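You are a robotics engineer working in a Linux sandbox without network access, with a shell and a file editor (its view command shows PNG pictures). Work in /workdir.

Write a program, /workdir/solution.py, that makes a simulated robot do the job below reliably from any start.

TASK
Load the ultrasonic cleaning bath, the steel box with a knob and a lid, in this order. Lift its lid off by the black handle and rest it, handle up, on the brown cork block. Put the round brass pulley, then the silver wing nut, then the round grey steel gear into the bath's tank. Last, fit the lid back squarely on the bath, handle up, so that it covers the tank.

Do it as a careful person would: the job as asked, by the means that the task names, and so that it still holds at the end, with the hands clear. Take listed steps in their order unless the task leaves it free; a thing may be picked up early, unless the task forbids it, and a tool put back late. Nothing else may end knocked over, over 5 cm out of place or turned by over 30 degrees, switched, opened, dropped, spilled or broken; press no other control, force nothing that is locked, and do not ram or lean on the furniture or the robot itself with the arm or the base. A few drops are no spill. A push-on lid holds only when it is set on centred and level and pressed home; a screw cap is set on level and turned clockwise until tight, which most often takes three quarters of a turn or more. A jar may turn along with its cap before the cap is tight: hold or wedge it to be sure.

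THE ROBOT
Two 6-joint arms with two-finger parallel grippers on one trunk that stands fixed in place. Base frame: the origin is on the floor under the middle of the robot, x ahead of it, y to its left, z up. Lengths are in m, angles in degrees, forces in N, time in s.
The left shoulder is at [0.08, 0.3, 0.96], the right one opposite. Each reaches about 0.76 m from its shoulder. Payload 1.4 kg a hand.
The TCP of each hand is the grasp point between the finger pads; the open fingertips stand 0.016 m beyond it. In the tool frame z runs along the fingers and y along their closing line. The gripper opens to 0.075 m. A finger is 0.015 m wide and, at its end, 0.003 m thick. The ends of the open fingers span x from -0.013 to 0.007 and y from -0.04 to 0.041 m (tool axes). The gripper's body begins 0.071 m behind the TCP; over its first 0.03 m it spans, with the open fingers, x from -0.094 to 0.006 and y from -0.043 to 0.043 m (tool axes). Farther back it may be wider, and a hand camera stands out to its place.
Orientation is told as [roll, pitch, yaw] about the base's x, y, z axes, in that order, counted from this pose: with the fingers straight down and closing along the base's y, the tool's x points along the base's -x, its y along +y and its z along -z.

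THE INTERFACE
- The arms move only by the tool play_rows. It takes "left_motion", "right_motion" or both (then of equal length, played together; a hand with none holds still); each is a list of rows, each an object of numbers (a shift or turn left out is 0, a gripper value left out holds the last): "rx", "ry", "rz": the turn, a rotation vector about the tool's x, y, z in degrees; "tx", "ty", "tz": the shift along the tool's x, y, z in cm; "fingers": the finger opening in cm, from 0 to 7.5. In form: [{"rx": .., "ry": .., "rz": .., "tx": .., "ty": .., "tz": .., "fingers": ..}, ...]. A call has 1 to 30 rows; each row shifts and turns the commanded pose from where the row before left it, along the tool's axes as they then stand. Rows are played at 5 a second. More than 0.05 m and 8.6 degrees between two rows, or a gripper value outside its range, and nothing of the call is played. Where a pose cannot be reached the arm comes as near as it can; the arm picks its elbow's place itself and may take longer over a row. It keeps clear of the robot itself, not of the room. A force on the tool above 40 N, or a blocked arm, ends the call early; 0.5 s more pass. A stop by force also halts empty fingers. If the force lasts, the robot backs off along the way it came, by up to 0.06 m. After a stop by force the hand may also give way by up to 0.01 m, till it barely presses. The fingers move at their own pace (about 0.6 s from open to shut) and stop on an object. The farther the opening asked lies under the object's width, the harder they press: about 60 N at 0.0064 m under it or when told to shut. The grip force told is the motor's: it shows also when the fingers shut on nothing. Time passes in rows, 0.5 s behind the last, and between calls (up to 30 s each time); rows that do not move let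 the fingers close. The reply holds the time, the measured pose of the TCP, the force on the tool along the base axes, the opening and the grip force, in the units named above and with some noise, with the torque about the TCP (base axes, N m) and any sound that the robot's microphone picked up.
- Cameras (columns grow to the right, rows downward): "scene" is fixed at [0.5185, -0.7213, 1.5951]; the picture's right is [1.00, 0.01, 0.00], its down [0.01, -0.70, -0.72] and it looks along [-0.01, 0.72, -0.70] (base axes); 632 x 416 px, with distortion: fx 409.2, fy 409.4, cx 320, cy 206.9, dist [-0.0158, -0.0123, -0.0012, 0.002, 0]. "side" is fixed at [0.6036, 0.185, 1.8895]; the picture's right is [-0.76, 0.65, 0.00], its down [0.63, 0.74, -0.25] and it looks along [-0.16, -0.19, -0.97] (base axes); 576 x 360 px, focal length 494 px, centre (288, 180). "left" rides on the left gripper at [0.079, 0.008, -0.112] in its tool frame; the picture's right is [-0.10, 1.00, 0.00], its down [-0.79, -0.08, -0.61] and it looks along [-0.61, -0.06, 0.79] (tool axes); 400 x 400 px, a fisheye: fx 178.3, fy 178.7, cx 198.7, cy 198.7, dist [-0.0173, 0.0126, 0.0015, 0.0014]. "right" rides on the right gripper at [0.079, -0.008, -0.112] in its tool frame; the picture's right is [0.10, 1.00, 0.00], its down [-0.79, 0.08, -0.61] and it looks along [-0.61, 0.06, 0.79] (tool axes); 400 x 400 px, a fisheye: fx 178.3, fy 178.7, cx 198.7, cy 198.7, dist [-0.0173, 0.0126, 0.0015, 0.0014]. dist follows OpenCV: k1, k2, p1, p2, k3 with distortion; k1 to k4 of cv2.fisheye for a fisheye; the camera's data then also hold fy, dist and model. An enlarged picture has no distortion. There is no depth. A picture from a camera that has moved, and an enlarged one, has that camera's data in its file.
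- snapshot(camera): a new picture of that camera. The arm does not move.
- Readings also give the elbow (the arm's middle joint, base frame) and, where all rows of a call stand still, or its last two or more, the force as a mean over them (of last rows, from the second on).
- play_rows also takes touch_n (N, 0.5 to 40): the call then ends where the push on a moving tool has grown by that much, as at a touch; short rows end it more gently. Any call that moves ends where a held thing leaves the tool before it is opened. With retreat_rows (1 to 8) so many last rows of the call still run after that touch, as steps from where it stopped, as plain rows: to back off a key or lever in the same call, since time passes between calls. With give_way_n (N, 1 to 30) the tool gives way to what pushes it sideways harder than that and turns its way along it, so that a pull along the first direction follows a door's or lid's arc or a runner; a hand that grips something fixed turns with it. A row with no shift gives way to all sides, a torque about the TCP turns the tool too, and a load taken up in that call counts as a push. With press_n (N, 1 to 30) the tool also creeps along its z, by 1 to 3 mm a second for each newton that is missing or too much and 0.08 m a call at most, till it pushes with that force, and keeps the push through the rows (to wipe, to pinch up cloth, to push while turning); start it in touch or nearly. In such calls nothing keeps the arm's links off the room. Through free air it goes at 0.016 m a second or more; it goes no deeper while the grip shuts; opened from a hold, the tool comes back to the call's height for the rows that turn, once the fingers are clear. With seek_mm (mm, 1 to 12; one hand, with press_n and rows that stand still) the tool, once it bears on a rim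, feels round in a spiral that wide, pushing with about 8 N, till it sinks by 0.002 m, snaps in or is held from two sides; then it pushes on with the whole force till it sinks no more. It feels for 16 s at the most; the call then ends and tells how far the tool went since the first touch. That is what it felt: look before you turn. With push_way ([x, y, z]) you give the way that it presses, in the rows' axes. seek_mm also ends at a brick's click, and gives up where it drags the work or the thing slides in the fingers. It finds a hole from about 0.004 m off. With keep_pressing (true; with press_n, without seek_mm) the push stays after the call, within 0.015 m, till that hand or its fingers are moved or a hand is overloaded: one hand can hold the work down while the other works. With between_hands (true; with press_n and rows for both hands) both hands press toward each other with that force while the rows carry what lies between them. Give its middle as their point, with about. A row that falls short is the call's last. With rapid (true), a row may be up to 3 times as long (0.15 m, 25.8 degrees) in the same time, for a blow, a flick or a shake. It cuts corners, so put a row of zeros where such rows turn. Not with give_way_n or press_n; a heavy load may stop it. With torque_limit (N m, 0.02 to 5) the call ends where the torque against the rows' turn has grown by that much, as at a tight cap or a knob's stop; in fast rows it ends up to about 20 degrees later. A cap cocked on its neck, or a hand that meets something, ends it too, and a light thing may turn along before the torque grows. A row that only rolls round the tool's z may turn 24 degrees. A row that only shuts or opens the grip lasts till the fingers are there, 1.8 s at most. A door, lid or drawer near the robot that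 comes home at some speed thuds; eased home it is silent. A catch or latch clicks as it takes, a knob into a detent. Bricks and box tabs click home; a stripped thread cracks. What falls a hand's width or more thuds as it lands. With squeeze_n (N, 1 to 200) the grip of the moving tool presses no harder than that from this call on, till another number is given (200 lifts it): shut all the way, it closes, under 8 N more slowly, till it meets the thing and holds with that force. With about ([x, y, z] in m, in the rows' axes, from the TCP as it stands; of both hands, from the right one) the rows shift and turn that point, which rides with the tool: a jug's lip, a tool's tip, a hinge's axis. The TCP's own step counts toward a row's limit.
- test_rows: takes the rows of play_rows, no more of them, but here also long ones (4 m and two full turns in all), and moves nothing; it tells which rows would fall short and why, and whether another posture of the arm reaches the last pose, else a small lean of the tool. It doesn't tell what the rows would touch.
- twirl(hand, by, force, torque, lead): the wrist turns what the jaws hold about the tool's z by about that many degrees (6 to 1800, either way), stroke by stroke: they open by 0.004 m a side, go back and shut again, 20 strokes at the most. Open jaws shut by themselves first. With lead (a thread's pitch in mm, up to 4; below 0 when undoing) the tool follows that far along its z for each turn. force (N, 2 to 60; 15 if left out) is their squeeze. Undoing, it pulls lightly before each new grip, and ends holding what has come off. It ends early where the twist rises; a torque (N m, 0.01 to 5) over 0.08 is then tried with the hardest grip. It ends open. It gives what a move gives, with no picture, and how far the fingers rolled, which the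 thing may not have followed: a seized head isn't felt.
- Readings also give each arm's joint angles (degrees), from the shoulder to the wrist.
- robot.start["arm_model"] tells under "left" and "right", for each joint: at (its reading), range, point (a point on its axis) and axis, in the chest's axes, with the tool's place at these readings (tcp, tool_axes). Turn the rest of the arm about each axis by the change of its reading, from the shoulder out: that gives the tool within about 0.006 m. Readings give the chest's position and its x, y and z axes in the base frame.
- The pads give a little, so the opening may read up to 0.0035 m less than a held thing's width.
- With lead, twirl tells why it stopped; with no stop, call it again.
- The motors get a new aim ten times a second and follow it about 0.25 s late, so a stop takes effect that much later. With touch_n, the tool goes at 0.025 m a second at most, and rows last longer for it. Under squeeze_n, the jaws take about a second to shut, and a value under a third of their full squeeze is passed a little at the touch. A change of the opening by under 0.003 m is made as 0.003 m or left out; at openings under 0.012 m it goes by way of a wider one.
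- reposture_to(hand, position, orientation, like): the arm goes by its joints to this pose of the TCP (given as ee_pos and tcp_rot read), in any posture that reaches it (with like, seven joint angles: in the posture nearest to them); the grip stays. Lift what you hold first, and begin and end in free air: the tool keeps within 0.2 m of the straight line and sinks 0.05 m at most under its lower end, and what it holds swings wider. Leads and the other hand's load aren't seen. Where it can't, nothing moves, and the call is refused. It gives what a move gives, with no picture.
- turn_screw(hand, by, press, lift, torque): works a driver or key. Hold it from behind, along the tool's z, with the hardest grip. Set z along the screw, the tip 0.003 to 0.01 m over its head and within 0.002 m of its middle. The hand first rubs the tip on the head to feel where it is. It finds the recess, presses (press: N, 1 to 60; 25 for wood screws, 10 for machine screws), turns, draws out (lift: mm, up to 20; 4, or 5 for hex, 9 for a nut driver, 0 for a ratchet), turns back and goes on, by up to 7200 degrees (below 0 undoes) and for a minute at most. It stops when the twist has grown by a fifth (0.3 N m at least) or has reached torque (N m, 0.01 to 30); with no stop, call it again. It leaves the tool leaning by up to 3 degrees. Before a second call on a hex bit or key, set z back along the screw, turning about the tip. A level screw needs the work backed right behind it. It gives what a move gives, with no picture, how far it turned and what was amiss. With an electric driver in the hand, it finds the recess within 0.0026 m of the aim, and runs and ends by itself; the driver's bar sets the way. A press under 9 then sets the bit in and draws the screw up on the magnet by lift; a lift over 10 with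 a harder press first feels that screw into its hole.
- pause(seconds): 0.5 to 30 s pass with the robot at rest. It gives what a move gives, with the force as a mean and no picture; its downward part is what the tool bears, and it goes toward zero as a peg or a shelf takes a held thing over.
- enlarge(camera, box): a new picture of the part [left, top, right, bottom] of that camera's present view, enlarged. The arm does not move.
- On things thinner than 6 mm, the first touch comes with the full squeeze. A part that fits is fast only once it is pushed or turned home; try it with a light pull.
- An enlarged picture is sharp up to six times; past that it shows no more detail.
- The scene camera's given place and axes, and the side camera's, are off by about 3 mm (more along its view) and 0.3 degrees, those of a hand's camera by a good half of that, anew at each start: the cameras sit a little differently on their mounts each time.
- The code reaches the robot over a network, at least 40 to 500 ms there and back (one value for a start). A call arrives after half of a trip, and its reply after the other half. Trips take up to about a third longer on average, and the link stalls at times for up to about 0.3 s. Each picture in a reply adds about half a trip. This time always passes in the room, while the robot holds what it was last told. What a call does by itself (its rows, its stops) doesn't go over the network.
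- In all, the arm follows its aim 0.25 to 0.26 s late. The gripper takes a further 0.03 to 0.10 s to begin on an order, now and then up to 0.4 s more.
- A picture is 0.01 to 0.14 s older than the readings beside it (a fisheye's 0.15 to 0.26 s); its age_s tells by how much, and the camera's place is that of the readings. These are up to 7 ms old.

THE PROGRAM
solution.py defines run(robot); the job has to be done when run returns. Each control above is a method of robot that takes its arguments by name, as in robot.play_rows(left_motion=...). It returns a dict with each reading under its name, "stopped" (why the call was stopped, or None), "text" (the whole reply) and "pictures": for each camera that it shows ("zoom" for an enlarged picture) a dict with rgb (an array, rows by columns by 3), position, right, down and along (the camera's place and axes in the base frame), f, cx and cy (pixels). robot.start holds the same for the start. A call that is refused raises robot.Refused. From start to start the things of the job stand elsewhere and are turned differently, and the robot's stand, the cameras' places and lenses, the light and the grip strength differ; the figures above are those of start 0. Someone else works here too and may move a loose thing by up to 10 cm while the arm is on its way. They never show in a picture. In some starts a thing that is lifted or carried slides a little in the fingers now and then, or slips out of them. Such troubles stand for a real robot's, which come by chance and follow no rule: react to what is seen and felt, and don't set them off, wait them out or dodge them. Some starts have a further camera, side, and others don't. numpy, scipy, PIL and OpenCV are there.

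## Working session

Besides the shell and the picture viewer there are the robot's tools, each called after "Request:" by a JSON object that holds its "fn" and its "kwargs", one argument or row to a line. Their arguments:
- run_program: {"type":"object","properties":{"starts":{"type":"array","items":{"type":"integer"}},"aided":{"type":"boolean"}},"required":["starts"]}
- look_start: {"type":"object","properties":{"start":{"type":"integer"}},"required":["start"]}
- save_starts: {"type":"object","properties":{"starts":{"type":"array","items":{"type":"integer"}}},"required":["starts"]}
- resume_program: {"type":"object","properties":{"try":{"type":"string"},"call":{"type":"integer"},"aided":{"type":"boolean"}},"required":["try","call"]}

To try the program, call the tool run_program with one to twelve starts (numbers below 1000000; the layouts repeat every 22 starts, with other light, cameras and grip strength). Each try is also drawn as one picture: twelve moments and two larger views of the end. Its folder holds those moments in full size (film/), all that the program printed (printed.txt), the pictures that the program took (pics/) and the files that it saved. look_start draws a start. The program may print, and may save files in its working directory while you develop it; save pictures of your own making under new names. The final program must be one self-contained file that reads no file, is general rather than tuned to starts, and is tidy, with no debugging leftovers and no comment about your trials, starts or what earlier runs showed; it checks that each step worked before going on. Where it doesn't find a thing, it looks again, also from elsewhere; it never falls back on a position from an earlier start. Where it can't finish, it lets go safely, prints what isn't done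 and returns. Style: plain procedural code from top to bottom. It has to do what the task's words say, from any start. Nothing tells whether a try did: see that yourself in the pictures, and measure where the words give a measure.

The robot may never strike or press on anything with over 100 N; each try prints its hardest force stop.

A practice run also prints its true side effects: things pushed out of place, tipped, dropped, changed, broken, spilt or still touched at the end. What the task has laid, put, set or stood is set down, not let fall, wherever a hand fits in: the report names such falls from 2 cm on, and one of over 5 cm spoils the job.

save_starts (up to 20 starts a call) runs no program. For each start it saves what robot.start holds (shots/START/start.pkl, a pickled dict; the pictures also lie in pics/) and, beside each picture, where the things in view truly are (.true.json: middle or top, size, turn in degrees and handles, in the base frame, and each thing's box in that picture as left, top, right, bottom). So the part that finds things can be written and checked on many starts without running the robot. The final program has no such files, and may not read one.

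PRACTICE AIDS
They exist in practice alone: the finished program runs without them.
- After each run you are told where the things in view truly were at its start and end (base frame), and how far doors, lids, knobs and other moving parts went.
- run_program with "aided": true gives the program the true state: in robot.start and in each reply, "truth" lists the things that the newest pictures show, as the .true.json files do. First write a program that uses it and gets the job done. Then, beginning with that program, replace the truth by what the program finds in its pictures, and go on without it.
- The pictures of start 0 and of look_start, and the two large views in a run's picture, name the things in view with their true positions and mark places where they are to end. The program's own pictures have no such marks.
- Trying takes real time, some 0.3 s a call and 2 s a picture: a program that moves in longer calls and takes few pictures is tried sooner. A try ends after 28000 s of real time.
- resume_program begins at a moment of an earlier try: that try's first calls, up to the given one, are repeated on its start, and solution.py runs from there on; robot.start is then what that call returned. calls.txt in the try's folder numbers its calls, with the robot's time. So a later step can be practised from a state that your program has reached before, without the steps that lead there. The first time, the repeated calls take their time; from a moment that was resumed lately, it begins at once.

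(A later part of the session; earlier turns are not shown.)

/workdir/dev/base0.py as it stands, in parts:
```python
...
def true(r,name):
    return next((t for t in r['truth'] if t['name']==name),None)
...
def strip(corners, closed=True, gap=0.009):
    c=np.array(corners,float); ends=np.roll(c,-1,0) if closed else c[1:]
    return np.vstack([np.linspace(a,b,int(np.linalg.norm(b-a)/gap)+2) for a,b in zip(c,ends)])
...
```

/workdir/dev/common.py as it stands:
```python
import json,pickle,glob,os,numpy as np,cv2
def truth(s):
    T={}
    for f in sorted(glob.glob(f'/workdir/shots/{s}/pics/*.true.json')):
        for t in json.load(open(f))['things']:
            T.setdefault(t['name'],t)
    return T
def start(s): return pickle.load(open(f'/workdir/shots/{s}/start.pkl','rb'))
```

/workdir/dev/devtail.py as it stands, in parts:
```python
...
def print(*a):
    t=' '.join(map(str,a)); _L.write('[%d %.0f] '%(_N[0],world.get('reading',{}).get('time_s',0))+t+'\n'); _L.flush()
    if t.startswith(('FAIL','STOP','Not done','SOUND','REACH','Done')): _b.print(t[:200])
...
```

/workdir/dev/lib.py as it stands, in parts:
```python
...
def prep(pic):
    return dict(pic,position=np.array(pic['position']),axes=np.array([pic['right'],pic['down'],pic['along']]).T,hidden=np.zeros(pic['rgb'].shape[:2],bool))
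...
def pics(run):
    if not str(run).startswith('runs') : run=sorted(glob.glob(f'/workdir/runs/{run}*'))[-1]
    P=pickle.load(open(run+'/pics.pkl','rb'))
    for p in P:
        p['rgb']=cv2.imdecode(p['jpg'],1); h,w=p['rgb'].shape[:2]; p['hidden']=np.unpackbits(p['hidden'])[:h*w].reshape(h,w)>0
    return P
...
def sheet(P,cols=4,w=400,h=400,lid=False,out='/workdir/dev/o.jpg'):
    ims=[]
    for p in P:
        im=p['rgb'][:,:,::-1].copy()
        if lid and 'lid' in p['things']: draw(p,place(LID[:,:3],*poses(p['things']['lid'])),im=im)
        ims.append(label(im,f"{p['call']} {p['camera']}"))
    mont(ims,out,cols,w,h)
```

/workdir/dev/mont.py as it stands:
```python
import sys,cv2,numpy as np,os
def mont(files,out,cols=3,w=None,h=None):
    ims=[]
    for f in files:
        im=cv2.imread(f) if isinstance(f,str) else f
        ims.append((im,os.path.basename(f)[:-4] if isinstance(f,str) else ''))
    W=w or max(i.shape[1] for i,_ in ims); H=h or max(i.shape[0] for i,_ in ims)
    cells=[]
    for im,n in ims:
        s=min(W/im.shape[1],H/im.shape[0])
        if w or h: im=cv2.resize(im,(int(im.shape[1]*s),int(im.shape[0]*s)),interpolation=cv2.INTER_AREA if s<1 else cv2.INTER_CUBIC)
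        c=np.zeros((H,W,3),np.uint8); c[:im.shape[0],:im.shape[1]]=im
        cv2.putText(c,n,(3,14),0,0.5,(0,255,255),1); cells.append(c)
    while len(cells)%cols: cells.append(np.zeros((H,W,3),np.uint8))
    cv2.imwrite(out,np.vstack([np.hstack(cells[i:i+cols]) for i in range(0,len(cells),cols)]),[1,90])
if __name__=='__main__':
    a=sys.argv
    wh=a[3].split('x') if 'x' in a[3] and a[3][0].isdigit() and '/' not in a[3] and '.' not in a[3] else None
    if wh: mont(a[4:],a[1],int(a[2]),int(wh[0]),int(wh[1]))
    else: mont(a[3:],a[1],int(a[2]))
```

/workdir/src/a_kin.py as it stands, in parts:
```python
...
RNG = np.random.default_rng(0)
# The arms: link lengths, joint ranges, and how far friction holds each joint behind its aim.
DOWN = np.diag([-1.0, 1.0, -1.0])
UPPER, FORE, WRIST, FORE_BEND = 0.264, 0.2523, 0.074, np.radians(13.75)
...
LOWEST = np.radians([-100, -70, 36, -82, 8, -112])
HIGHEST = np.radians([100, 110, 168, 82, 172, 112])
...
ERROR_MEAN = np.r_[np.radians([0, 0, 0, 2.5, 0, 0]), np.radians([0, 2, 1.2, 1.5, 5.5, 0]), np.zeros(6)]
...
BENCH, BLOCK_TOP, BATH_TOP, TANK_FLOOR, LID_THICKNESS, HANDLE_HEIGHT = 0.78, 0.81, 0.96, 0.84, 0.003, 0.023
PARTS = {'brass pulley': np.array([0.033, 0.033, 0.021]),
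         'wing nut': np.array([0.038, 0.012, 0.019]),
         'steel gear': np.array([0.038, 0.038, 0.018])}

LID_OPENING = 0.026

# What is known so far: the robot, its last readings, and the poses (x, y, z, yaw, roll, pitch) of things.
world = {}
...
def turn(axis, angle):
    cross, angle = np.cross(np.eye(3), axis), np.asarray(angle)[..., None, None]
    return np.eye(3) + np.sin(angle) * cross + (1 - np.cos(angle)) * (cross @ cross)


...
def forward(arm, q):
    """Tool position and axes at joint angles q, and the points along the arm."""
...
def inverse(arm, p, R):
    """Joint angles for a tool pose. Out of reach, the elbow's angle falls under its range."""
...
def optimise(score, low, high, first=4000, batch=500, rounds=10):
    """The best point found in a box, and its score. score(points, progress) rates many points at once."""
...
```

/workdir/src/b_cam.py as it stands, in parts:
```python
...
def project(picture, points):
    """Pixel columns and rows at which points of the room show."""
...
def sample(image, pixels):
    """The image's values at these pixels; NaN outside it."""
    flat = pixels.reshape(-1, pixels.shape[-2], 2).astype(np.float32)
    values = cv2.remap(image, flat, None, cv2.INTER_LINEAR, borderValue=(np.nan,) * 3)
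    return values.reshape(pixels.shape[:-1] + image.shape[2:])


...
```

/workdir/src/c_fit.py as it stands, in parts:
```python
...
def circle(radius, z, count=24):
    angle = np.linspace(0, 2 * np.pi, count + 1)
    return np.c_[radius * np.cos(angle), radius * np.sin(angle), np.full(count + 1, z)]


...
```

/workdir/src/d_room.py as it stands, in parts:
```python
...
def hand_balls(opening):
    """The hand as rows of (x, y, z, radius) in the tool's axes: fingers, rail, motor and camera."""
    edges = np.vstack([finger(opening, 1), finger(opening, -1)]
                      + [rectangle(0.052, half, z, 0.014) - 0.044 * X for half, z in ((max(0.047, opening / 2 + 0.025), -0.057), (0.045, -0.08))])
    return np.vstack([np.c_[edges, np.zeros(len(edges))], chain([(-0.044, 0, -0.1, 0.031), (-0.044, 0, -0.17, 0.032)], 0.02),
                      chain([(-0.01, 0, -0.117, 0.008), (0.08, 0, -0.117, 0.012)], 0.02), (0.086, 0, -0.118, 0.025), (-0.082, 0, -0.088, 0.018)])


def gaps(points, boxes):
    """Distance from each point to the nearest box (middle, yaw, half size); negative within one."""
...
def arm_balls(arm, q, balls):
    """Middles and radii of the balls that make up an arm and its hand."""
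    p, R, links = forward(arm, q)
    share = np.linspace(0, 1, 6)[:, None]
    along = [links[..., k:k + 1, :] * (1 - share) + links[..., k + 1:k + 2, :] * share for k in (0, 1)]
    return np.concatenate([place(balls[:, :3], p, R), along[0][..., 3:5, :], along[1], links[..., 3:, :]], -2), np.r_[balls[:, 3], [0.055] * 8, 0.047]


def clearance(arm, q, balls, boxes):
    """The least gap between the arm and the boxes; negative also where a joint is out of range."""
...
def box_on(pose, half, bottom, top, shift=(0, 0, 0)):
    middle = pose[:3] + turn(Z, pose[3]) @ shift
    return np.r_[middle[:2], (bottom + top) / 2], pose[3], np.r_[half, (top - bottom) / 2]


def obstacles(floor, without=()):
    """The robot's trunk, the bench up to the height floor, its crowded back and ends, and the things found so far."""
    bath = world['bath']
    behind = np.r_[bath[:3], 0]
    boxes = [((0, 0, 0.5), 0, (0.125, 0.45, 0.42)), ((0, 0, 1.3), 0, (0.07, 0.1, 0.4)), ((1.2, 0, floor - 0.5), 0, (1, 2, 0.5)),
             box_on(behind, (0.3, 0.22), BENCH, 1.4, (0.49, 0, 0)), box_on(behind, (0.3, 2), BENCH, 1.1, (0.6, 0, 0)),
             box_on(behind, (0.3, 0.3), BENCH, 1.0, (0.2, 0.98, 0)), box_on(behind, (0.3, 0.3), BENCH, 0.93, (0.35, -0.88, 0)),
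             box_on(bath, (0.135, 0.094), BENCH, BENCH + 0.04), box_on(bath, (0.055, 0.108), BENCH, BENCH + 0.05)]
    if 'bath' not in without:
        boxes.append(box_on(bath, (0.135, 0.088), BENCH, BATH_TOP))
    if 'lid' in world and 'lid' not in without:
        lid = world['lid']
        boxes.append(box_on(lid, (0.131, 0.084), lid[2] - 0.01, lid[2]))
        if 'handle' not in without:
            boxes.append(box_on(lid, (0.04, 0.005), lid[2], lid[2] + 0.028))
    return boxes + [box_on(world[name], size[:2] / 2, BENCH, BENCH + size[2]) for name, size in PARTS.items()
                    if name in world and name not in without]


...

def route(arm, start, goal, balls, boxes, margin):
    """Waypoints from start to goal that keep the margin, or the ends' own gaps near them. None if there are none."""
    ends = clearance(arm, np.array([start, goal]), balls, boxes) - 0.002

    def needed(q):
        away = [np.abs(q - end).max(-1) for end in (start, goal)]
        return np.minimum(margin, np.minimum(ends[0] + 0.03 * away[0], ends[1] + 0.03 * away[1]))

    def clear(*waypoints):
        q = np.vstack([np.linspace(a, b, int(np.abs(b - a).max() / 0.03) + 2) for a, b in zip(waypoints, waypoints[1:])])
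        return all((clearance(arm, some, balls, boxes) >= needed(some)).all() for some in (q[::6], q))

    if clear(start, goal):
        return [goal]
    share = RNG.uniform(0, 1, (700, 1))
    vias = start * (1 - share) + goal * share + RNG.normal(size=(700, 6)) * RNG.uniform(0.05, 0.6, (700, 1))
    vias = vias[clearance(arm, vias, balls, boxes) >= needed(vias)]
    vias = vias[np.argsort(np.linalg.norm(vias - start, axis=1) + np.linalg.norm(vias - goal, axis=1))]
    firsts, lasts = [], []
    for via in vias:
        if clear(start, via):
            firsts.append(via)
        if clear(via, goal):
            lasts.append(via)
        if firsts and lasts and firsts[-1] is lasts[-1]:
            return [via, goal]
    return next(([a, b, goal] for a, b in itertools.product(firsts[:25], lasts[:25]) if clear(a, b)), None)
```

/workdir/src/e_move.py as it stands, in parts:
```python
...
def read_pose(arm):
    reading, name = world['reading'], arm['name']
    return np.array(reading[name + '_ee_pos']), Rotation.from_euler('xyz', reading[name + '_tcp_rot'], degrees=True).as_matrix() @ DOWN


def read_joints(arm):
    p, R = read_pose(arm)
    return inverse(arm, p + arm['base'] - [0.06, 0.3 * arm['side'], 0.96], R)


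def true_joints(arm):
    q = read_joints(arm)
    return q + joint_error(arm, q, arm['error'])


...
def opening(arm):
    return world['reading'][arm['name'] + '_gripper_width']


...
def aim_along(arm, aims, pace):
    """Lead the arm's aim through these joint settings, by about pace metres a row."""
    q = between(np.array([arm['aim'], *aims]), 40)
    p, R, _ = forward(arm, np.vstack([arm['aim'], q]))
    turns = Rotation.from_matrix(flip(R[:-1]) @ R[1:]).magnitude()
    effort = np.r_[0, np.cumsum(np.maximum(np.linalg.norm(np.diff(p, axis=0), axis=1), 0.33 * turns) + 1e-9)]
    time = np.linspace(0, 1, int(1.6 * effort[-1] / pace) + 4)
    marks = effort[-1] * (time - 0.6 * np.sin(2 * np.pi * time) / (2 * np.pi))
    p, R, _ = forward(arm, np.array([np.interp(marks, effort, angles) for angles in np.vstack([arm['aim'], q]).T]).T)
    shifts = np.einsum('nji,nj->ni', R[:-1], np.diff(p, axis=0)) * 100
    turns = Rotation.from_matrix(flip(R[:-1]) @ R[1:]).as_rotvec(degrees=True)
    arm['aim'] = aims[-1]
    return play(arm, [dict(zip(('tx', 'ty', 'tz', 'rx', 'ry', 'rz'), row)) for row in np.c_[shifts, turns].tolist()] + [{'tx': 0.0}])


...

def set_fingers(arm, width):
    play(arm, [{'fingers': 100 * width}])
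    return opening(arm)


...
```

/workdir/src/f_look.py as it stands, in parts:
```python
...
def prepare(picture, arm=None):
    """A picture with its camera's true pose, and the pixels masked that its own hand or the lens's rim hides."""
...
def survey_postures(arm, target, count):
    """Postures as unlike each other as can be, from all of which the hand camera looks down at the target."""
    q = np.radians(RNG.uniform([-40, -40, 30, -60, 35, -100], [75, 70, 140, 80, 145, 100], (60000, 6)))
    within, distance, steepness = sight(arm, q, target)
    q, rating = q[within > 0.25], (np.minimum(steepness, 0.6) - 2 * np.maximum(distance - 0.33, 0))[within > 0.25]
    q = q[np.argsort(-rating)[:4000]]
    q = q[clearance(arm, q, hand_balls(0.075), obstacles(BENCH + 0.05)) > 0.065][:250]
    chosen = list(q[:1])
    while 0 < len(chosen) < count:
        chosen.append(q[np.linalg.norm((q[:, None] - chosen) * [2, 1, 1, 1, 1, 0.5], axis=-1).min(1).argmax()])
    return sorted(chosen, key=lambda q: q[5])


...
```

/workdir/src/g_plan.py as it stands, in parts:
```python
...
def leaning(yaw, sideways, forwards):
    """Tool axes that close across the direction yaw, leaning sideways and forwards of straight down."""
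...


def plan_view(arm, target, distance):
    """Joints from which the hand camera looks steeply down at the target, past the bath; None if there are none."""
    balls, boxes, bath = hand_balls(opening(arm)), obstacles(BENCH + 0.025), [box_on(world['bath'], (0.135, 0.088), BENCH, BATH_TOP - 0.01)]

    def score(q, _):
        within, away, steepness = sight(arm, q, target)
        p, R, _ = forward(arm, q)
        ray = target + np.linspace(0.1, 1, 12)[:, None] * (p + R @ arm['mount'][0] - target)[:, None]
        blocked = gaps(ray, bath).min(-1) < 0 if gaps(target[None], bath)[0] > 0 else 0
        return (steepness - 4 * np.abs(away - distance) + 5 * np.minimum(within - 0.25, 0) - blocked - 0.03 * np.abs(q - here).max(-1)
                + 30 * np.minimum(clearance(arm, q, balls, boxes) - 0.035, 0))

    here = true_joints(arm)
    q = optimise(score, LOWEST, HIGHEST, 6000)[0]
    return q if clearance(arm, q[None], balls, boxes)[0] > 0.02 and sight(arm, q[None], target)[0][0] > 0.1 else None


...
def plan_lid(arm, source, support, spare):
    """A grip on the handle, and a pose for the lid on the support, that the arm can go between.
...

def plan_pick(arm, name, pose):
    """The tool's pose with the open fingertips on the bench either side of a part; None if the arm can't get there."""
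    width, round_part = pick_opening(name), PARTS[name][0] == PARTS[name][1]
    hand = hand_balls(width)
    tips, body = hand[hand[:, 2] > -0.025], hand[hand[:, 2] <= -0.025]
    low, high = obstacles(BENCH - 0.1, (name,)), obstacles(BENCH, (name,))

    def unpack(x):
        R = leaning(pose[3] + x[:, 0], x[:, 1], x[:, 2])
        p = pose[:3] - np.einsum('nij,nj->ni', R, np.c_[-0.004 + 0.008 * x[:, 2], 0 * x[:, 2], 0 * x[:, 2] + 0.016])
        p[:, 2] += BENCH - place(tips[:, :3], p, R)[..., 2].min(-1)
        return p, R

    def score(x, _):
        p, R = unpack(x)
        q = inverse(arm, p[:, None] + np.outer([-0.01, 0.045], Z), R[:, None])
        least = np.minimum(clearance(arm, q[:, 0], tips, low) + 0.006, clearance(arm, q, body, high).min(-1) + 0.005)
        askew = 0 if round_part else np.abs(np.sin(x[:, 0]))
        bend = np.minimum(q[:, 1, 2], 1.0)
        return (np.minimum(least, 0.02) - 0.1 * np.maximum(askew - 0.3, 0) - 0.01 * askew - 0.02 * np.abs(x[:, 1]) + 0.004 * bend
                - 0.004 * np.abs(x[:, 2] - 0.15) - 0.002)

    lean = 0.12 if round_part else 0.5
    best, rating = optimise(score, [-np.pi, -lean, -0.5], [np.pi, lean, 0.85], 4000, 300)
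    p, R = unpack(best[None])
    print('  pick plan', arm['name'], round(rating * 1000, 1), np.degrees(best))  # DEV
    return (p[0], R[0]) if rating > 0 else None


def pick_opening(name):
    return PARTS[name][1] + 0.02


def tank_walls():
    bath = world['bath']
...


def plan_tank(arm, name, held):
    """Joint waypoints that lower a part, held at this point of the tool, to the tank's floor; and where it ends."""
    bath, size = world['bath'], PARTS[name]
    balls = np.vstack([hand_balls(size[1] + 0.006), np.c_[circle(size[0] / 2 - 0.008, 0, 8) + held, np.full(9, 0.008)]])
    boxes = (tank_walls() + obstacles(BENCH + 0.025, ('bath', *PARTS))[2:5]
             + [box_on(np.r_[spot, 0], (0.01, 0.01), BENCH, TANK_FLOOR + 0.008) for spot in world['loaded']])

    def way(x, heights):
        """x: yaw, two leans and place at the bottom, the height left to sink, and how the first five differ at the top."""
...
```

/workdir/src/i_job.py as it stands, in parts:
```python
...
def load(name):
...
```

```bash
cd /workdir && cat dev/probe4.py; cat runs/013_start3/printed.txt | cut -c1-200 | head -30; python3 - <<'E'
exec(open('dev/lib.py').read())
for r in ('010_start3','012_start9','012_start6'):
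    P=pics(r); print(r,[(p['call'],p['camera'],p['rgb'].shape[0]) for p in P if p['call']>100])
E
```

```text
def _run(robot):
    world.clear()
    world.update(robot=robot, reading=robot.start, arms={}, loaded=[], waiting=list(PARTS), log=[])
    for name, side in (('left', 1), ('right', -1)):
        arm = {'name': name, 'side': side, 'base': np.array([0.06, 0.3 * side, 0.96]), 'error': ERROR_MEAN, 'heading': np.zeros(6), 'calibrated': False}
        world['arms'][name], arm['aim'] = arm, read_joints(arm)
        prepare(robot.start['pictures'][name], arm)
    arm=world['arms']['right']
    def sync(q):
        p,R,_=forward(arm,q); t=world['reading']['time_s']; b=read_joints(arm)
        try:
            r=world['reading']=robot.reposture_to(hand='right',position=p.tolist(),orientation=Rotation.from_matrix(R@DOWN).as_euler('xyz',degrees=True).tolist(),like=np.insert(np.degrees(q),2,0).tolist())
            print('SYNC',round(r['time_s']-t,1),'before',np.degrees(b-q),'after',np.degrees(read_joints(arm)-q),r['stopped'],r['text'][-200:].replace('\n','|'))
        except robot.Refused as e: print('REFUSED',e)
        arm['aim']=q
    sync(read_joints(arm))
    for Q in ([-20,0,100,50,90,0],[-10,20,70,40,60,-80],[0,30,45,60,120,70],[-30,-10,120,-20,90,100],[-10,20,70,40,60,-80],[-20,0,100,50,90,0]):
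        q=np.radians(Q); aim_along(arm,[q],0.046); sync(q); sync(read_joints(arm))
    print(robot.test_rows(right_motion=[{'tz':1.0}])['text'])
REACH every row is in reach 
010_start3 [(104, 'right', 400), (113, 'right', 400), (124, 'right', 400), (125, 'right', 400), (128, 'scene', 415), (129, 'side', 360), (131, 'right', 400), (132, 'right', 400), (135, 'right', 400), (148, 'right', 400), (162, 'right', 400), (168, 'right', 400), (169, 'right', 400), (172, 'scene', 415), (173, 'side', 360), (175, 'right', 400), (176, 'right', 400), (180, 'right', 400), (189, 'right', 400), (198, 'right', 400), (206, 'right', 400), (207, 'right', 400), (210, 'left', 400), (213, 'left', 400), (221, 'left', 400), (226, 'left', 400), (229, 'left', 400), (246, 'side', 360)]
012_start9 [(106, 'right', 400), (107, 'right', 400), (109, 'right', 400), (110, 'right', 400), (114, 'right', 400), (124, 'right', 400), (128, 'right', 400), (137, 'right', 400), (145, 'right', 400), (146, 'right', 400), (148, 'right', 400), (149, 'right', 400), (152, 'right', 400), (160, 'right', 400), (172, 'right', 400), (173, 'right', 400), (178, 'right', 400), (186, 'right', 400), (196, 'right', 400), (213, 'right', 400), (228, 'right', 400), (229, 'right', 400), (233, 'left', 400), (237, 'left', 400), (248, 'left', 400), (251, 'left', 400), (255, 'left', 400), (264, 'scene', 415)]
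012_start6 [(108, 'right', 400), (110, 'right', 400), (123, 'left', 400), (124, 'left', 400), (129, 'left', 400), (144, 'left', 400), (148, 'left', 400), (157, 'left', 400), (166, 'left', 400), (167, 'left', 400), (171, 'right', 400), (173, 'right', 400), (175, 'right', 400), (178, 'right', 400), (181, 'right', 400), (183, 'right', 400), (186, 'right', 400), (189, 'right', 400), (191, 'right', 400), (196, 'left', 400), (198, 'left', 400), (199, 'left', 400), (201, 'left', 400), (204, 'left', 400), (206, 'left', 400), (208, 'left', 400)]
```

```bash
cd /workdir && cat runs/013_start3/dev.txt | cut -c1-160 | head -8; python3 - <<'E'
exec(open('dev/lib.py').read())
P=[p for p in pics('010_start3') if p['call'] in (124,125,168,169,206,207)]+[p for p in pics('012_start9') if p['call'] in (145,146,172,173)]+[p for p in pics('012_start6') if p['call'] in (166,167)]
sheet(P,4,330,330)
E
```

```text
[1 1] SYNC 1.0 before [0. 0. 0. 0. 0. 0.] after [-0.1  0.  -0.   0.  -0.1 -0.1] None ght_joint angles: [-0.2, 26.8, 0.0, 93.2, 59.6, 89.6, -0.2]|right_elbow: [0
[3 5] SYNC 1.1 before [ 0.1  0.9 -0.6  0.7  0.1 -0.1] after [ 0.1  0.9 -0.6  0.7  0.1 -0.1] None ght_joint angles: [-19.9, 0.9, 0.0, 99.4, 50.7, 90.0, -0.1]|rig
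[4 6] SYNC 1.2 before [0. 0. 0. 0. 0. 0.] after [ 0.  -0.   0.1 -0.1 -0.  -0.1] None ght_joint angles: [-19.9, 1.0, 0.0, 99.5, 50.7, 90.0, -0.2]|right_elbow: [0
[6 13] SYNC 1.1 before [-0.2 -0.6  0.5  0.3  0.3  0.2] after [-0.2 -0.6  0.7  0.1  0.3  0.3] None t_joint angles: [-10.2, 19.4, 0.0, 70.6, 40.1, 60.3, -79.7]|ri
[7 14] SYNC 1.2 before [0. 0. 0. 0. 0. 0.] after [-0.1  0.1 -0.2  0.2  0.  -0. ] None t_joint angles: [-10.2, 19.4, 0.0, 70.6, 40.2, 60.3, -79.6]|right_elbow: [
[10 24] SYNC 1.2 before [-0.1 -0.4  0.1 -0.1 -0.5 -0.2] after [-0.1 -0.4  0.2 -0.1 -0.5 -0.2] None ight_joint angles: [-0.1, 29.7, 0.0, 45.1, 59.9, 119.5, 69.8]
[11 26] SYNC 1.1 before [0. 0. 0. 0. 0. 0.] after [-0.1  0.  -0.1  0.1 -0.  -0. ] None ight_joint angles: [-0.2, 29.6, 0.0, 45.0, 59.9, 119.4, 69.7]|right_elbow
[13 31] SYNC 1.1 before [ 0.3  0.7 -0.3  0.5  0.6 -0.4] after [ 0.2  0.6 -0.3  0.5  0.3 -0.4] None ht_joint angles: [-29.8, -9.4, 0.0, 119.7, -19.5, 90.4, 99.6]
```

View /workdir/dev/o.jpg

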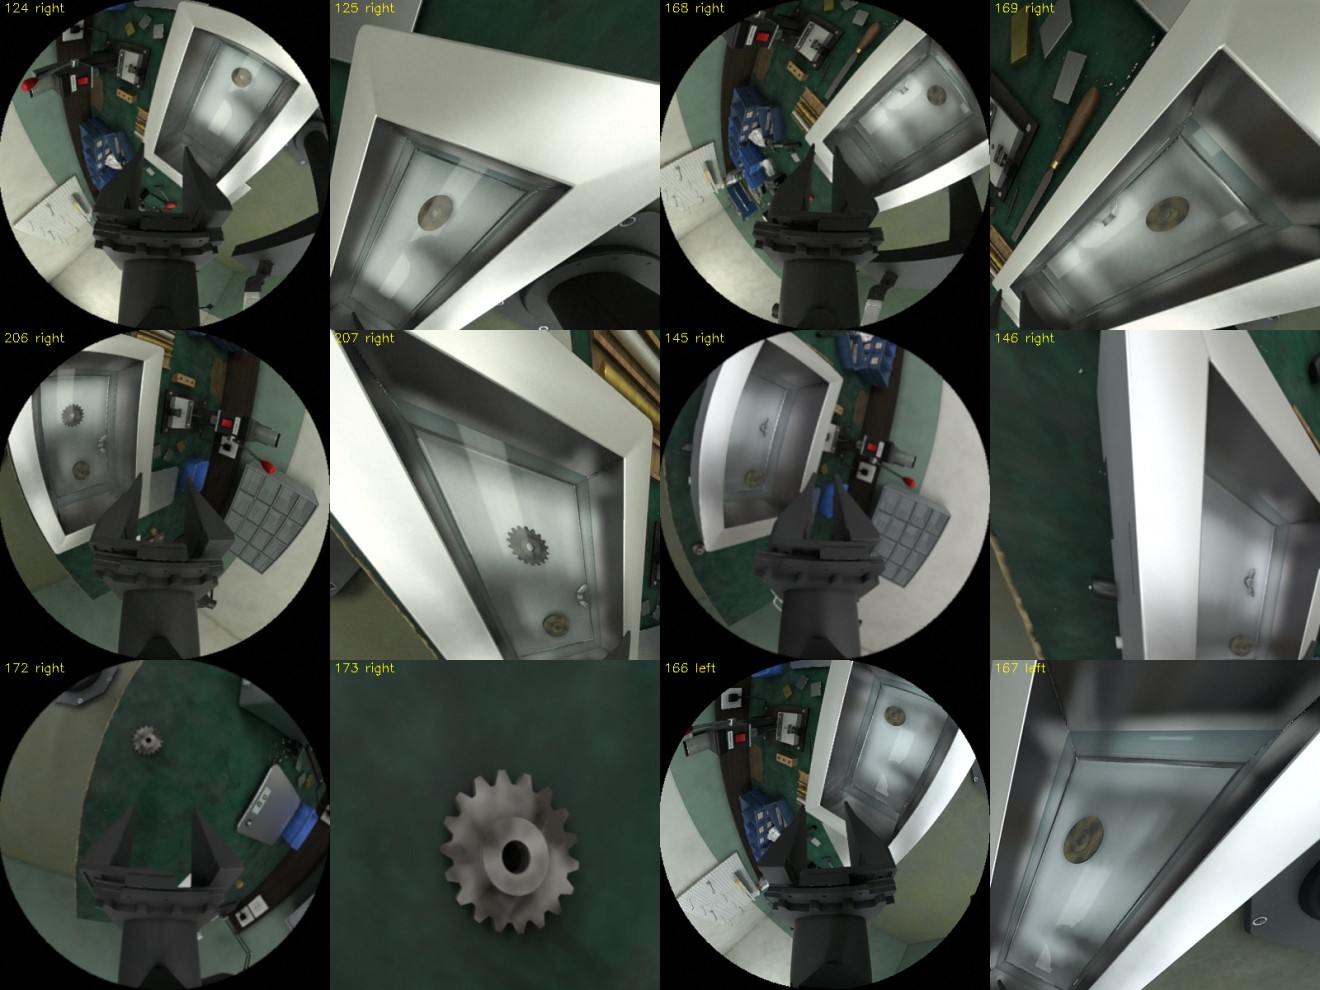

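```bash
cd /workdir && cat > dev/t_col.py <<'E'
exec(open('/workdir/dev/lib.py').read())
rows={}
for s in range(60):
    T=truth(s); st=start(s)
    for cam,pic in st['pictures'].items():
        p=prep(pic); L=np.log(p['rgb']+15.0).astype(np.float32)
        seen={t['name'] for t in json.load(open(glob.glob(f'/workdir/shots/{s}/pics/*_{cam}.true.json')[0]))['things']}
        def col(pts):
            v=sample(L,project(p,pts)); return np.nanmedian(v,0)
        if 'steel gear' not in seen or 'brass pulley' not in seen: continue
        g=np.array(T['steel gear']['centre']); u=np.array(T['brass pulley']['centre'])
        mat=col(circle(0.035,0)+np.r_[g[:2],0.78])
        k='hand' if cam in('left','right') else cam
        for n,c in (('mat',mat),('gear',col(circle(0.012,0)+np.r_[g[:2],0.79])),('pulley',col(circle(0.010,0)+np.r_[u[:2],0.797]))):
            rows.setdefault((k,n),[]).append([c[0]-c[2],c[0]-c[2]-(mat[0]-mat[2]),c[1]-c[0],c[1]-c[0]-(mat[1]-mat[0]),c[0]-mat[0]])
        b=np.array(T['ultrasonic bath']['centre'])
        c=col(circle(0.02,0)+np.r_[b[0]-0.21,g[1],0.78]); rows.setdefault((k,'floor'),[]).append([c[0]-c[2],c[0]-c[2]-(mat[0]-mat[2]),c[1]-c[0],c[1]-c[0]-(mat[1]-mat[0]),c[0]-mat[0]])
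np.set_printoptions(precision=2)
print('R-B, rel, G-R, rel, R rel')
for k,v in sorted(rows.items()):
    v=np.array(v); print(k,len(v),*[np.nanpercentile(v[:,i],[5,50,95]) for i in range(5)])
E
python3 dev/t_col.py 2>&1 | grep -v Warn
```

```text
  v=sample(L,project(p,pts)); return np.nanmedian(v,0)
R-B, rel, G-R, rel, R rel
('hand', 'floor') 120 [0.   0.17 0.31] [0.1  0.26 0.4 ] [-0.05  0.02  0.07] [-0.4  -0.28  0.02] [-1.21  0.31  0.81]
('hand', 'gear') 120 [-0.22  0.04  0.17] [-0.02  0.04  0.25] [-0.05  0.07  0.4 ] [-0.35 -0.04  0.04] [-0.11  0.03  0.51]
('hand', 'mat') 120 [-0.23 -0.04  0.11] [0. 0. 0.] [0.01 0.17 0.39] [0. 0. 0.] [0. 0. 0.]
('hand', 'pulley') 120 [-0.23  0.05  0.53] [-0.09  0.06  0.63] [-0.12  0.04  0.38] [-0.44 -0.08  0.16] [-0.4   0.1   0.59]
('scene', 'floor') 60 [-0.02  0.11  0.26] [0.11 0.21 0.41] [-0.1   0.01  0.08] [-0.37 -0.25 -0.14] [-0.29  0.59  0.87]
('scene', 'gear') 60 [-0.01  0.1   0.18] [0.12 0.21 0.29] [-0.07 -0.02  0.07] [-0.38 -0.29 -0.16] [0.1  0.49 0.7 ]
('scene', 'mat') 60 [-0.24 -0.11  0.01] [0. 0. 0.] [0.13 0.27 0.39] [0. 0. 0.] [0. 0. 0.]
('scene', 'pulley') 60 [0.27 0.42 0.58] [0.4  0.52 0.66] [-0.16 -0.1  -0.02] [-0.45 -0.36 -0.2 ] [0.54 0.75 0.97]
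('side', 'floor') 60 [-0.03  0.13  0.29] [0.04 0.25 0.39] [-0.05  0.01  0.07] [-0.39 -0.28  0.03] [0.11 0.51 1.5 ]
('side', 'gear') 60 [-0.01  0.1   0.24] [-0.01  0.24  0.33] [-0.09 -0.01  0.04] [-0.42 -0.32 -0.01] [0.03 0.55 0.77]
('side', 'mat') 60 [-0.25 -0.12  0.07] [0. 0. 0.] [-0.01  0.29  0.4 ] [0. 0. 0.] [0. 0. 0.]
('side', 'pulley') 60 [0.29 0.5  0.62] [0.33 0.6  0.75] [-0.17 -0.11 -0.01] [-0.5  -0.4  -0.11] [0.27 0.77 0.94]
```

```bash
cd /workdir && cp -r src src_bak3 && python3 - <<'E'
import re
def sub(f,a,b,n=1):
    s=open('src/'+f).read(); assert s.count(a)>=1,(f,a); open('src/'+f,'w').write(s.replace(a,b) if n==0 else s.replace(a,b,n))
def func(f,name,new):
    s=open('src/'+f).read(); m=re.search(r'^def %s\(.*?(?=^\n\n(?:def |# |[A-Z])|\Z)'%name,s,re.S|re.M); assert m,name
    open('src/'+f,'w').write(s[:m.start()]+new.strip('\n')+'\n'+s[m.end():] if new else s[:m.start()]+s[m.end()+2:])
open('dev/ed.py','w').write('''import re
def sub(f,a,b,n=1):
    s=open('/workdir/src/'+f).read(); assert s.count(a)>=1,(f,a); open('/workdir/src/'+f,'w').write(s.replace(a,b) if n==0 else s.replace(a,b,n))
def func(f,name,new):
    s=open('/workdir/src/'+f).read(); m=re.search(r'^def %s\\(.*?(?=^\\n\\n(?:def |# |[A-Z])|\\Z)'%name,s,re.S|re.M); assert m,name
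    open('/workdir/src/'+f,'w').write(s[:m.start()]+new.strip('\\n')+'\\n'+s[m.end():] if new else s[:m.start()]+s[m.end()+2:])
''')

sub('a_kin.py','''PARTS = {'brass pulley': np.array([0.033, 0.033, 0.021]),
         'wing nut': np.array([0.038, 0.012, 0.019]),
         'steel gear': np.array([0.038, 0.038, 0.018])}

LID_OPENING = 0.026
''','''LID_OPENING, PART_HEIGHT = 0.026, 0.02

# How the parts look from above, upright and tipped over: length, width, area (mm), warmth of colour, share of their box at most.
PARTS = {'brass pulley': [(35, 34, 930, 0.48, 0.83), (35, 23, 680, 0.48, 1)],
         'wing nut': [(37, 13, 230, 0.05, 1), (38, 19, 380, 0.05, 1)],
         'steel gear': [(38, 37, 1030, 0.08, 0.83), (38, 28, 780, 0.08, 1)]}
''')
sub('d_room.py','''    return boxes + [box_on(world[name], size[:2] / 2, BENCH, BENCH + size[2]) for name, size in PARTS.items()
                    if name in world and name not in without]''','''    return boxes + [box_on(part['pose'], part['size'] / 2, BENCH, BENCH + PART_HEIGHT) for name, part in world['parts'].items() if name not in without]''')
sub('d_room.py','''        boxes.append(box_on(lid, (0.131, 0.084), lid[2] - 0.01, lid[2]))
        if 'handle' not in without:
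            boxes.append(box_on(lid, (0.04, 0.005), lid[2], lid[2] + 0.028))
''','''        boxes += [box_on(lid, (0.131, 0.084), lid[2] - 0.01, lid[2]), box_on(lid, (0.04, 0.005), lid[2], lid[2] + 0.028)]
''')
func('d_room.py','route','''
def route(arm, start, goal, balls, boxes, margin):
    """Waypoints from start to goal that keep the margin to each box, or the ends' own gaps near them. None if there are none."""
    def room(q):
        points, radii = arm_balls(arm, q, balls)
        return np.stack([(gaps(points, [box]) - radii).min(-1) for box in boxes], -1)

    def free(q):
        needed = [gap - 0.002 + 0.03 * np.abs(q - end).max(-1)[:, None] for end, gap in zip((start, goal), at_ends)]
        return (room(q) >= np.minimum(margin, np.minimum(*needed))).all(-1)

    def clear(a, b):
        q = np.linspace(a, b, int(np.abs(b - a).max() / 0.03) + 2)
        return free(q[::6]).all() and free(q).all()

    at_ends = room(np.array([start, goal]))
    if at_ends[1].min() < 0:
        return None
    if clear(start, goal):
        return [goal]
    share = RNG.uniform(0, 1, (900, 1))
    vias = np.clip(start * (1 - share) + goal * share + RNG.normal(size=(900, 6)) * RNG.uniform(0.05, 0.7, (900, 1)), LOWEST, HIGHEST)
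    vias = vias[free(vias)]
    firsts, lasts = [], []
    for via in vias[np.argsort(np.linalg.norm(vias - start, axis=1) + np.linalg.norm(vias - goal, axis=1))]:
        if clear(start, via):
            firsts.append(via)
        if clear(via, goal):
            lasts.append(via)
        if firsts and lasts and firsts[-1] is lasts[-1]:
            return [via, goal]
    return next(([a, b, goal] for a, b in itertools.product(firsts[:25], lasts[:25]) if clear(a, b)), None)
''')

func('e_move.py','play','''
def take_aim(arm, aim):
    """Give the arm a known aim again, since a stop leaves it unknown."""
    p, R, _ = forward(dict(arm, base=SHOULDERS[arm['name']]), aim)
    try:
        world['reading'] = world['robot'].reposture_to(hand=arm['name'], position=p.tolist(), like=np.insert(np.degrees(aim), 2, 0).tolist(),
                                                       orientation=Rotation.from_matrix(R @ DOWN).as_euler('xyz', degrees=True).tolist())
        arm['aim'] = aim
    except world['robot'].Refused as refusal:
        print('STOP aim', refusal)  # DEV
        arm['aim'], arm['heading'] = read_joints(arm), np.zeros(6)


def play(arm, rows, aim):
    """Play rows that leave the arm with this aim. False if they are stopped or refused."""
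    lead = np.clip(arm['aim'] - read_joints(arm), -0.02, 0.02)
    for k in range(0, len(rows), 30):
        try:
            world['reading'] = world['robot'].play_rows(**{arm['name'] + '_motion': rows[k:k + 30]})
            stopped = world['reading']['stopped']
        except world['robot'].Refused as refusal:
            stopped = str(refusal)
        if stopped:
            print('STOP', stopped, np.degrees(read_joints(arm)), opening(arm))  # DEV
            take_aim(arm, read_joints(arm) + lead)
            return False
    arm['aim'] = aim
    return True
''')
sub('e_move.py','''    return inverse(arm, p + arm['base'] - [0.06, 0.3 * arm['side'], 0.96], R)''','''    return inverse(dict(arm, base=SHOULDERS[arm['name']]), p, R)''')
sub('e_move.py','''    p, R = read_pose(arm)
    return inverse(dict(arm, base=SHOULDERS[arm['name']]), p, R)''','''    return inverse(dict(arm, base=SHOULDERS[arm['name']]), *read_pose(arm))''')
sub('a_kin.py','''DOWN = np.diag''','''SHOULDERS = {'left': np.array([0.06, 0.3, 0.96]), 'right': np.array([0.06, -0.3, 0.96])}
DOWN = np.diag''')
sub('e_move.py','''    arm['aim'] = aims[-1]
    return play(arm, [dict(zip(('tx', 'ty', 'tz', 'rx', 'ry', 'rz'), row)) for row in np.c_[shifts, turns].tolist()] + [{'tx': 0.0}])''',
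'''    return play(arm, [dict(zip(('tx', 'ty', 'tz', 'rx', 'ry', 'rz'), row)) for row in np.c_[shifts, turns].tolist()] + [{'tx': 0.0}], aims[-1])''')
func('e_move.py','set_fingers','''
def set_fingers(arm, width):
    play(arm, [{'fingers': 100 * min(width, 0.075)}], arm['aim'])
''')
sub('e_move.py','''def take_aim''','''def holds(arm, least=0.0012, most=0.045):
    return least < opening(arm) < most and world['reading'][arm['name'] + '_grasp_force'] > 5


def take_aim''')

func('f_look.py','sight','''
def sight(arm, q, points):
    """For a hand camera at joints q: how far within its free view each point lies (radians), and the rays from the camera to them."""
    p, R, _ = forward(arm, q)
    rays = points - (p + R @ arm['mount'][0])[..., None, :]
    own = rays @ R / np.linalg.norm(rays, axis=-1, keepdims=True)
    return np.minimum(1.05 - np.arccos(np.clip(own @ arm['mount'][1][:, 2], -1, 1)), np.arctan2(own[..., 0], own[..., 2]) + 0.5), rays
''')
sub('f_look.py','''    within, distance, steepness = sight(arm, q, target)
    q, rating = q[within > 0.25], (np.minimum(steepness, 0.6) - 2 * np.maximum(distance - 0.33, 0))[within > 0.25]
    q = q[np.argsort(-rating)[:4000]]
''','''    q = q[sight(arm, q, target)[0][:, 0] > 0.25]
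    rays = sight(arm, q, target)[1][:, 0]
    distance = np.linalg.norm(rays, axis=1)
    q = q[np.argsort(2 * np.maximum(distance - 0.33, 0) - np.minimum(-rays[:, 2] / distance, 0.6))[:4000]]
''')

func('g_plan.py','plan_view','''
def plan_view(arm, points, distance):
    """Joints from which the hand camera looks steeply down at the points, past the bath's walls; None if there are none."""
    balls, boxes, here = hand_balls(opening(arm)), obstacles(BENCH + 0.025), true_joints(arm)

    def score(q, _):
        within, rays = sight(arm, q, points)
        away = np.linalg.norm(rays.mean(1), axis=-1)
        blocked = gaps(points[:, None] - np.linspace(0.1, 1, 12)[:, None] * rays[:, :, None], tank_walls()).min(-1) < 0
        return (-rays[..., 2].mean(1) / away - 3 * np.abs(away - distance) + (5 * np.minimum(within - 0.15, 0) - blocked).mean(1)
                - 0.03 * np.abs(q - here).max(-1) + 30 * np.minimum(clearance(arm, q, balls, boxes) - 0.035, 0))

    q = optimise(score, LOWEST, HIGHEST, 6000)[0]
    return q if clearance(arm, q[None], balls, boxes)[0] > 0.02 and sight(arm, q, points)[0].mean() > 0.1 else None
''')
sub('g_plan.py','''def plan_pick(arm, name, pose):
    """The tool's pose with the open fingertips on the bench either side of a part; None if the arm can't get there."""
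    width, round_part = pick_opening(name), PARTS[name][0] == PARTS[name][1]
    hand = hand_balls(width)
''','''def pick_opening(part):
    return min(part['size'][1] + 0.018, 0.06)


def plan_pick(arm, name, part):
    """The tool's pose with the open fingertips on the bench either side of a part; None if the arm can't get there."""
    pose, round_part = part['pose'], part['size'][0] < 1.25 * part['size'][1]
    hand = hand_balls(pick_opening(part))
''')
sub('g_plan.py','''def pick_opening(name):
    return PARTS[name][1] + 0.02


''','')
func('g_plan.py','plan_tank','''
def plan_tank(arm, held, width):
    """Joint waypoints that lower a part, held at this point of the tool, from over the bath to the tank's floor; None if there are none."""
    bath = world['bath']
    balls = np.vstack([hand_balls(width + 0.008), np.c_[circle(0.011, 0, 8) + held, np.full(9, 0.008)]])
    boxes = (tank_walls() + obstacles(BENCH + 0.025)[2:5]
             + [box_on(np.r_[spot, 0], (0.01, 0.01), BENCH, TANK_FLOOR + 0.008) for spot in world['loaded']])
    whole_bath = [box_on(bath, (0.135, 0.088), BENCH, BATH_TOP)]

    def way(x, heights):
        """x: yaw, two leans, place and height over the floor at the bottom; then how these six differ at the top."""
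        pose = x[:, None, :6] + np.array(heights)[:, None] ** [2, 2, 2, 2, 2, 1] * x[:, None, 6:]
        R = leaning(bath[3] + pose[..., 0], pose[..., 1], pose[..., 2])
        middle = pose[..., 3:] @ turn(Z, bath[3]).T + np.r_[bath[:2], TANK_FLOOR + PART_HEIGHT / 2]
        return inverse(arm, middle - R @ held, R)

    def score(x, q):
        room = clearance(arm, q, balls, boxes)
        return np.minimum(room.min(-1), 0.012) + 0.1 * np.minimum(room, 0.025).mean(-1) - 0.1 * x[:, 5] - 0.4 * np.maximum(x[:, 5] - 0.016, 0)

    def score_way(x, _):
        q = way(x, [0, 0.1, 0.22, 0.36, 0.52, 0.7, 1])
        return score(x, q) + np.minimum(clearance(arm, q[:, -1], balls, whole_bath) - 0.02, 0)

    spread = np.array([np.pi / 4, 0.8, 0.3, 0.085, 0.04, 0.02])
    bottoms = [optimise(lambda x, _: score(x, way(np.c_[x, 0 * x], [0])), middle - spread, middle + spread, 3000, 300, 14)
               for middle in itertools.product(np.arange(4) * np.pi / 2, [0], [-0.4, 0.2, 0.8], [0], [0], [0.022])]
    spread, plans = np.array([0.06, 0.06, 0.06, 0.005, 0.005, 0.003, 0.4, 0.6, 0.6, 0.08, 0.08, 0.035]), []
    for bottom, _ in sorted(bottoms, key=lambda found: -found[1])[:3]:
        middle = np.r_[bottom, np.zeros(5), 0.16]
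        plans.append(optimise(score_way, middle - spread, middle + spread, 1000, 200, 20))
    best = max(plans, key=lambda plan: plan[1])[0]
    q = way(best[None], np.linspace(1, 0, 16))[0]
    room = clearance(arm, q, balls, boxes)
    print('  tank plan', arm['name'], np.array([p[1] for p in plans]) * 1000, np.degrees(best[:3]), best[3:6] * 1000, (room[::3] * 1000).round(), clearance(arm, q[:1], balls, whole_bath) * 1000, best[11].round(3))  # DEV
    return q if room.min() > 0 and clearance(arm, q[:1], balls, whole_bath)[0] > 0.01 else None
''')
E
cat > dev/t_plan.py <<'E'
exec(open('/workdir/dev/lib.py').read())
SIZES={'brass pulley':(0.036,0.036),'wing nut':(0.039,0.013),'steel gear':(0.04,0.04)}
GRIP={'brass pulley':0.0323,'wing nut':0.0116,'steel gear':0.0366}
def setup(s):
    T=truth(s); st=start(s); world.clear(); world.update(reading=st,arms={},loaded=[],parts={},handled=[],waiting=list(PARTS))
    for name,side in (('left',1),('right',-1)):
        arm=world['arms'][name]=dict(name=name,side=side,base=np.array([0.06,0.3*side,0.96]),error=ERROR_MEAN.copy(),heading=np.zeros(6),calibrated=True)
        prepare(st['pictures'][name],arm)
    P=lambda n,z:np.r_[T[n]['centre'][:2],z,np.radians(T[n]['yaw']),0,0]
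    world['bath']=P('ultrasonic bath',0.96); world['lid']=P('bath lid',0.963); world['block']=P('sanding block',0.81)
    for n in PARTS: world['parts'][n]=dict(pose=P(n,0.79),size=np.array(SIZES[n]))
if __name__=='__main__':
  for s in map(int,sys.argv[2:]):
    setup(s); L,R=world['arms']['left'],world['arms']['right']; print(s); t=time.time()
    if sys.argv[1]=='lid':
        g,tg=plan_lid(L,world['lid'],world['block']+[0,0,0.003,0,0,0],(0.04,0.015))
        plan_lid(L,tg,world['lid'],(0,0))
    if sys.argv[1]=='pick':
        del world['lid']
        for n in PARTS:
            for a in ((R,L) if world['bath'][1]>0.15 else (R,)): plan_pick(a,n,world['parts'][n])
    print('  %.1fs'%(time.time()-t),flush=True)
E
cat > dev/t_tank.py <<'E'
import sys
exec(open('/workdir/dev/t_plan.py').read().split("if __name__")[0])
_p=print
for s in map(int,sys.argv[1:]):
    setup(s); del world['lid']; out=[]
    def print(*a): out.append(a)
    for an in ('right','left'):
        a=world['arms'][an]; world['loaded']=[]; row=[]
        for n in PARTS:
            held=np.array([-0.0045,0,0.009])
            out.clear(); pl=plan_tank(a,held,GRIP[n]); cam=0
            if pl is not None: p,R,_=forward(a,pl[-1]); world['loaded'].append(p+R@held); cam=(p+R@[0.086,0,-0.118])[2]-0.025-0.84
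            row.append('%-36s'%('%s s%2.0f c%2.0f t%2.0f l%3.0f %3.0f cam%3.0f'%('ok' if pl is not None else 'NO',out[0][4][2],out[0][5].min(),out[0][6][0],*out[0][3][1:],cam*1000)))
            if pl is None: break
        _p(s,an[0],*row,flush=True)
        if pl is not None and s not in (7,8): break
E
export OMP_NUM_THREADS=1; (python3 dev/t_tank.py 0 1 2 3 4 5 6 7 8 9 10 > /tmp/a.txt &  python3 dev/t_tank.py 11 12 13 14 15 16 17 18 19 20 21 > /tmp/b.txt; wait); cat /tmp/a.txt /tmp/b.txt
```

```text
0 r ok s18 c 6 t31 l-10  56 cam  0       ok s26 c11 t24 l-14  57 cam  5       ok s23 c 8 t25 l-13  57 cam  2      
1 r ok s15 c10 t51 l-21   2 cam115       ok s16 c11 t39 l -5  53 cam  4       ok s19 c 9 t76 l-19   7 cam113      
2 r ok s11 c12 t58 l -6   4 cam116       ok s20 c10 t69 l -6   5 cam122       ok s19 c11 t70 l -7   6 cam120      
3 r ok s10 c11 t41 l-12   2 cam116       ok s11 c11 t66 l  4 -24 cam149       ok s16 c 9 t43 l -2  48 cam 17      
4 r ok s11 c11 t38 l-14   1 cam117       ok s 7 c11 t33 l  5 -17 cam140       ok s19 c10 t66 l-13   5 cam119      
5 r ok s13 c10 t39 l  0  52 cam  4       ok s19 c11 t49 l 23   4 cam115       ok s19 c10 t53 l 19   8 cam110      
6 r NO s 1 c-10 t62 l 38 -16 cam  0     
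6 l ok s 9 c11 t57 l-10 -20 cam142       ok s 7 c12 t55 l 16 -17 cam135       ok s11 c10 t56 l-14  -6 cam127      
7 r ok s16 c10 t22 l -9  54 cam  3       ok s27 c12 t36 l-12  57 cam  6       ok s16 c 6 t55 l 25   5 cam109      
7 l ok s 5 c12 t65 l  4 -11 cam132       ok s 5 c12 t69 l  4  -9 cam129       ok s 5 c11 t50 l  7  -2 cam119      
8 r ok s16 c10 t26 l -6  54 cam  3       ok s26 c12 t51 l-12  57 cam  6       ok s16 c 6 t72 l 25   4 cam109      
8 l ok s 5 c12 t72 l  4  -9 cam129       ok s 5 c12 t68 l -0  -9 cam129       ok s 5 c11 t62 l  7 -13 cam134      
9 r ok s 9 c 9 t60 l 22  -7 cam121       ok s18 c10 t68 l-25   1 cam117       ok s15 c10 t46 l -6  54 cam  3      
10 r ok s 5 c12 t70 l -1  -2 cam120       ok s 5 c12 t74 l  4 -11 cam132       ok s 6 c11 t68 l -6 -10 cam131      
11 r NO s-1 c-11 t65 l 35  59 cam  0     
11 l ok s 5 c12 t65 l  1  -7 cam127       ok s 5 c12 t62 l  3  -2 cam120       ok s 5 c11 t70 l  7 -10 cam130      
12 r ok s16 c11 t74 l-21   3 cam115       ok s16 c11 t61 l -5  53 cam  4       ok s19 c10 t41 l-19   6 cam114      
13 r ok s15 c 5 t42 l-13  55 cam -0       ok s25 c10 t29 l-11  57 cam  4       ok s24 c 9 t50 l-12  57 cam  2      
14 r ok s19 c 8 t27 l-13  56 cam  1       ok s26 c11 t22 l-13  57 cam  4       NO s16 c 2 t48 l 28 -15 cam  0      
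14 l ok s16 c 8 t33 l 11  54 cam  1       ok s16 c 6 t55 l-28 -12 cam127       ok s24 c 9 t26 l 12  56 cam  4      
15 r ok s 8 c11 t67 l-15  -1 cam118       ok s 5 c11 t48 l  7 -15 cam135       ok s16 c10 t45 l -2  51 cam 11      
16 r ok s 6 c12 t69 l  5 -15 cam136       ok s 7 c12 t63 l-15 -14 cam132       ok s10 c11 t40 l  7  -4 cam127      
17 r ok s17 c 7 t31 l-16  55 cam -0       ok s27 c11 t21 l-11  57 cam  5       ok s23 c 8 t20 l-14  56 cam  4      
18 r ok s12 c11 t67 l-13   4 cam115       ok s 6 c11 t57 l  4 -21 cam141       ok s16 c 9 t55 l -3  49 cam 17      
19 r ok s12 c 8 t49 l 23  -8 cam125       ok s16 c10 t45 l -7  54 cam  3       ok s16 c 7 t73 l-24   3 cam112      
20 r ok s 5 c12 t66 l  5  -8 cam128       ok s 7 c12 t71 l-16 -15 cam132       ok s 7 c11 t44 l  5 -22 cam143      
21 r ok s10 c11 t67 l-16  -1 cam118       ok s 5 c11 t39 l  7 -14 cam134       ok s14 c 9 t62 l -0  49 cam 14      
```

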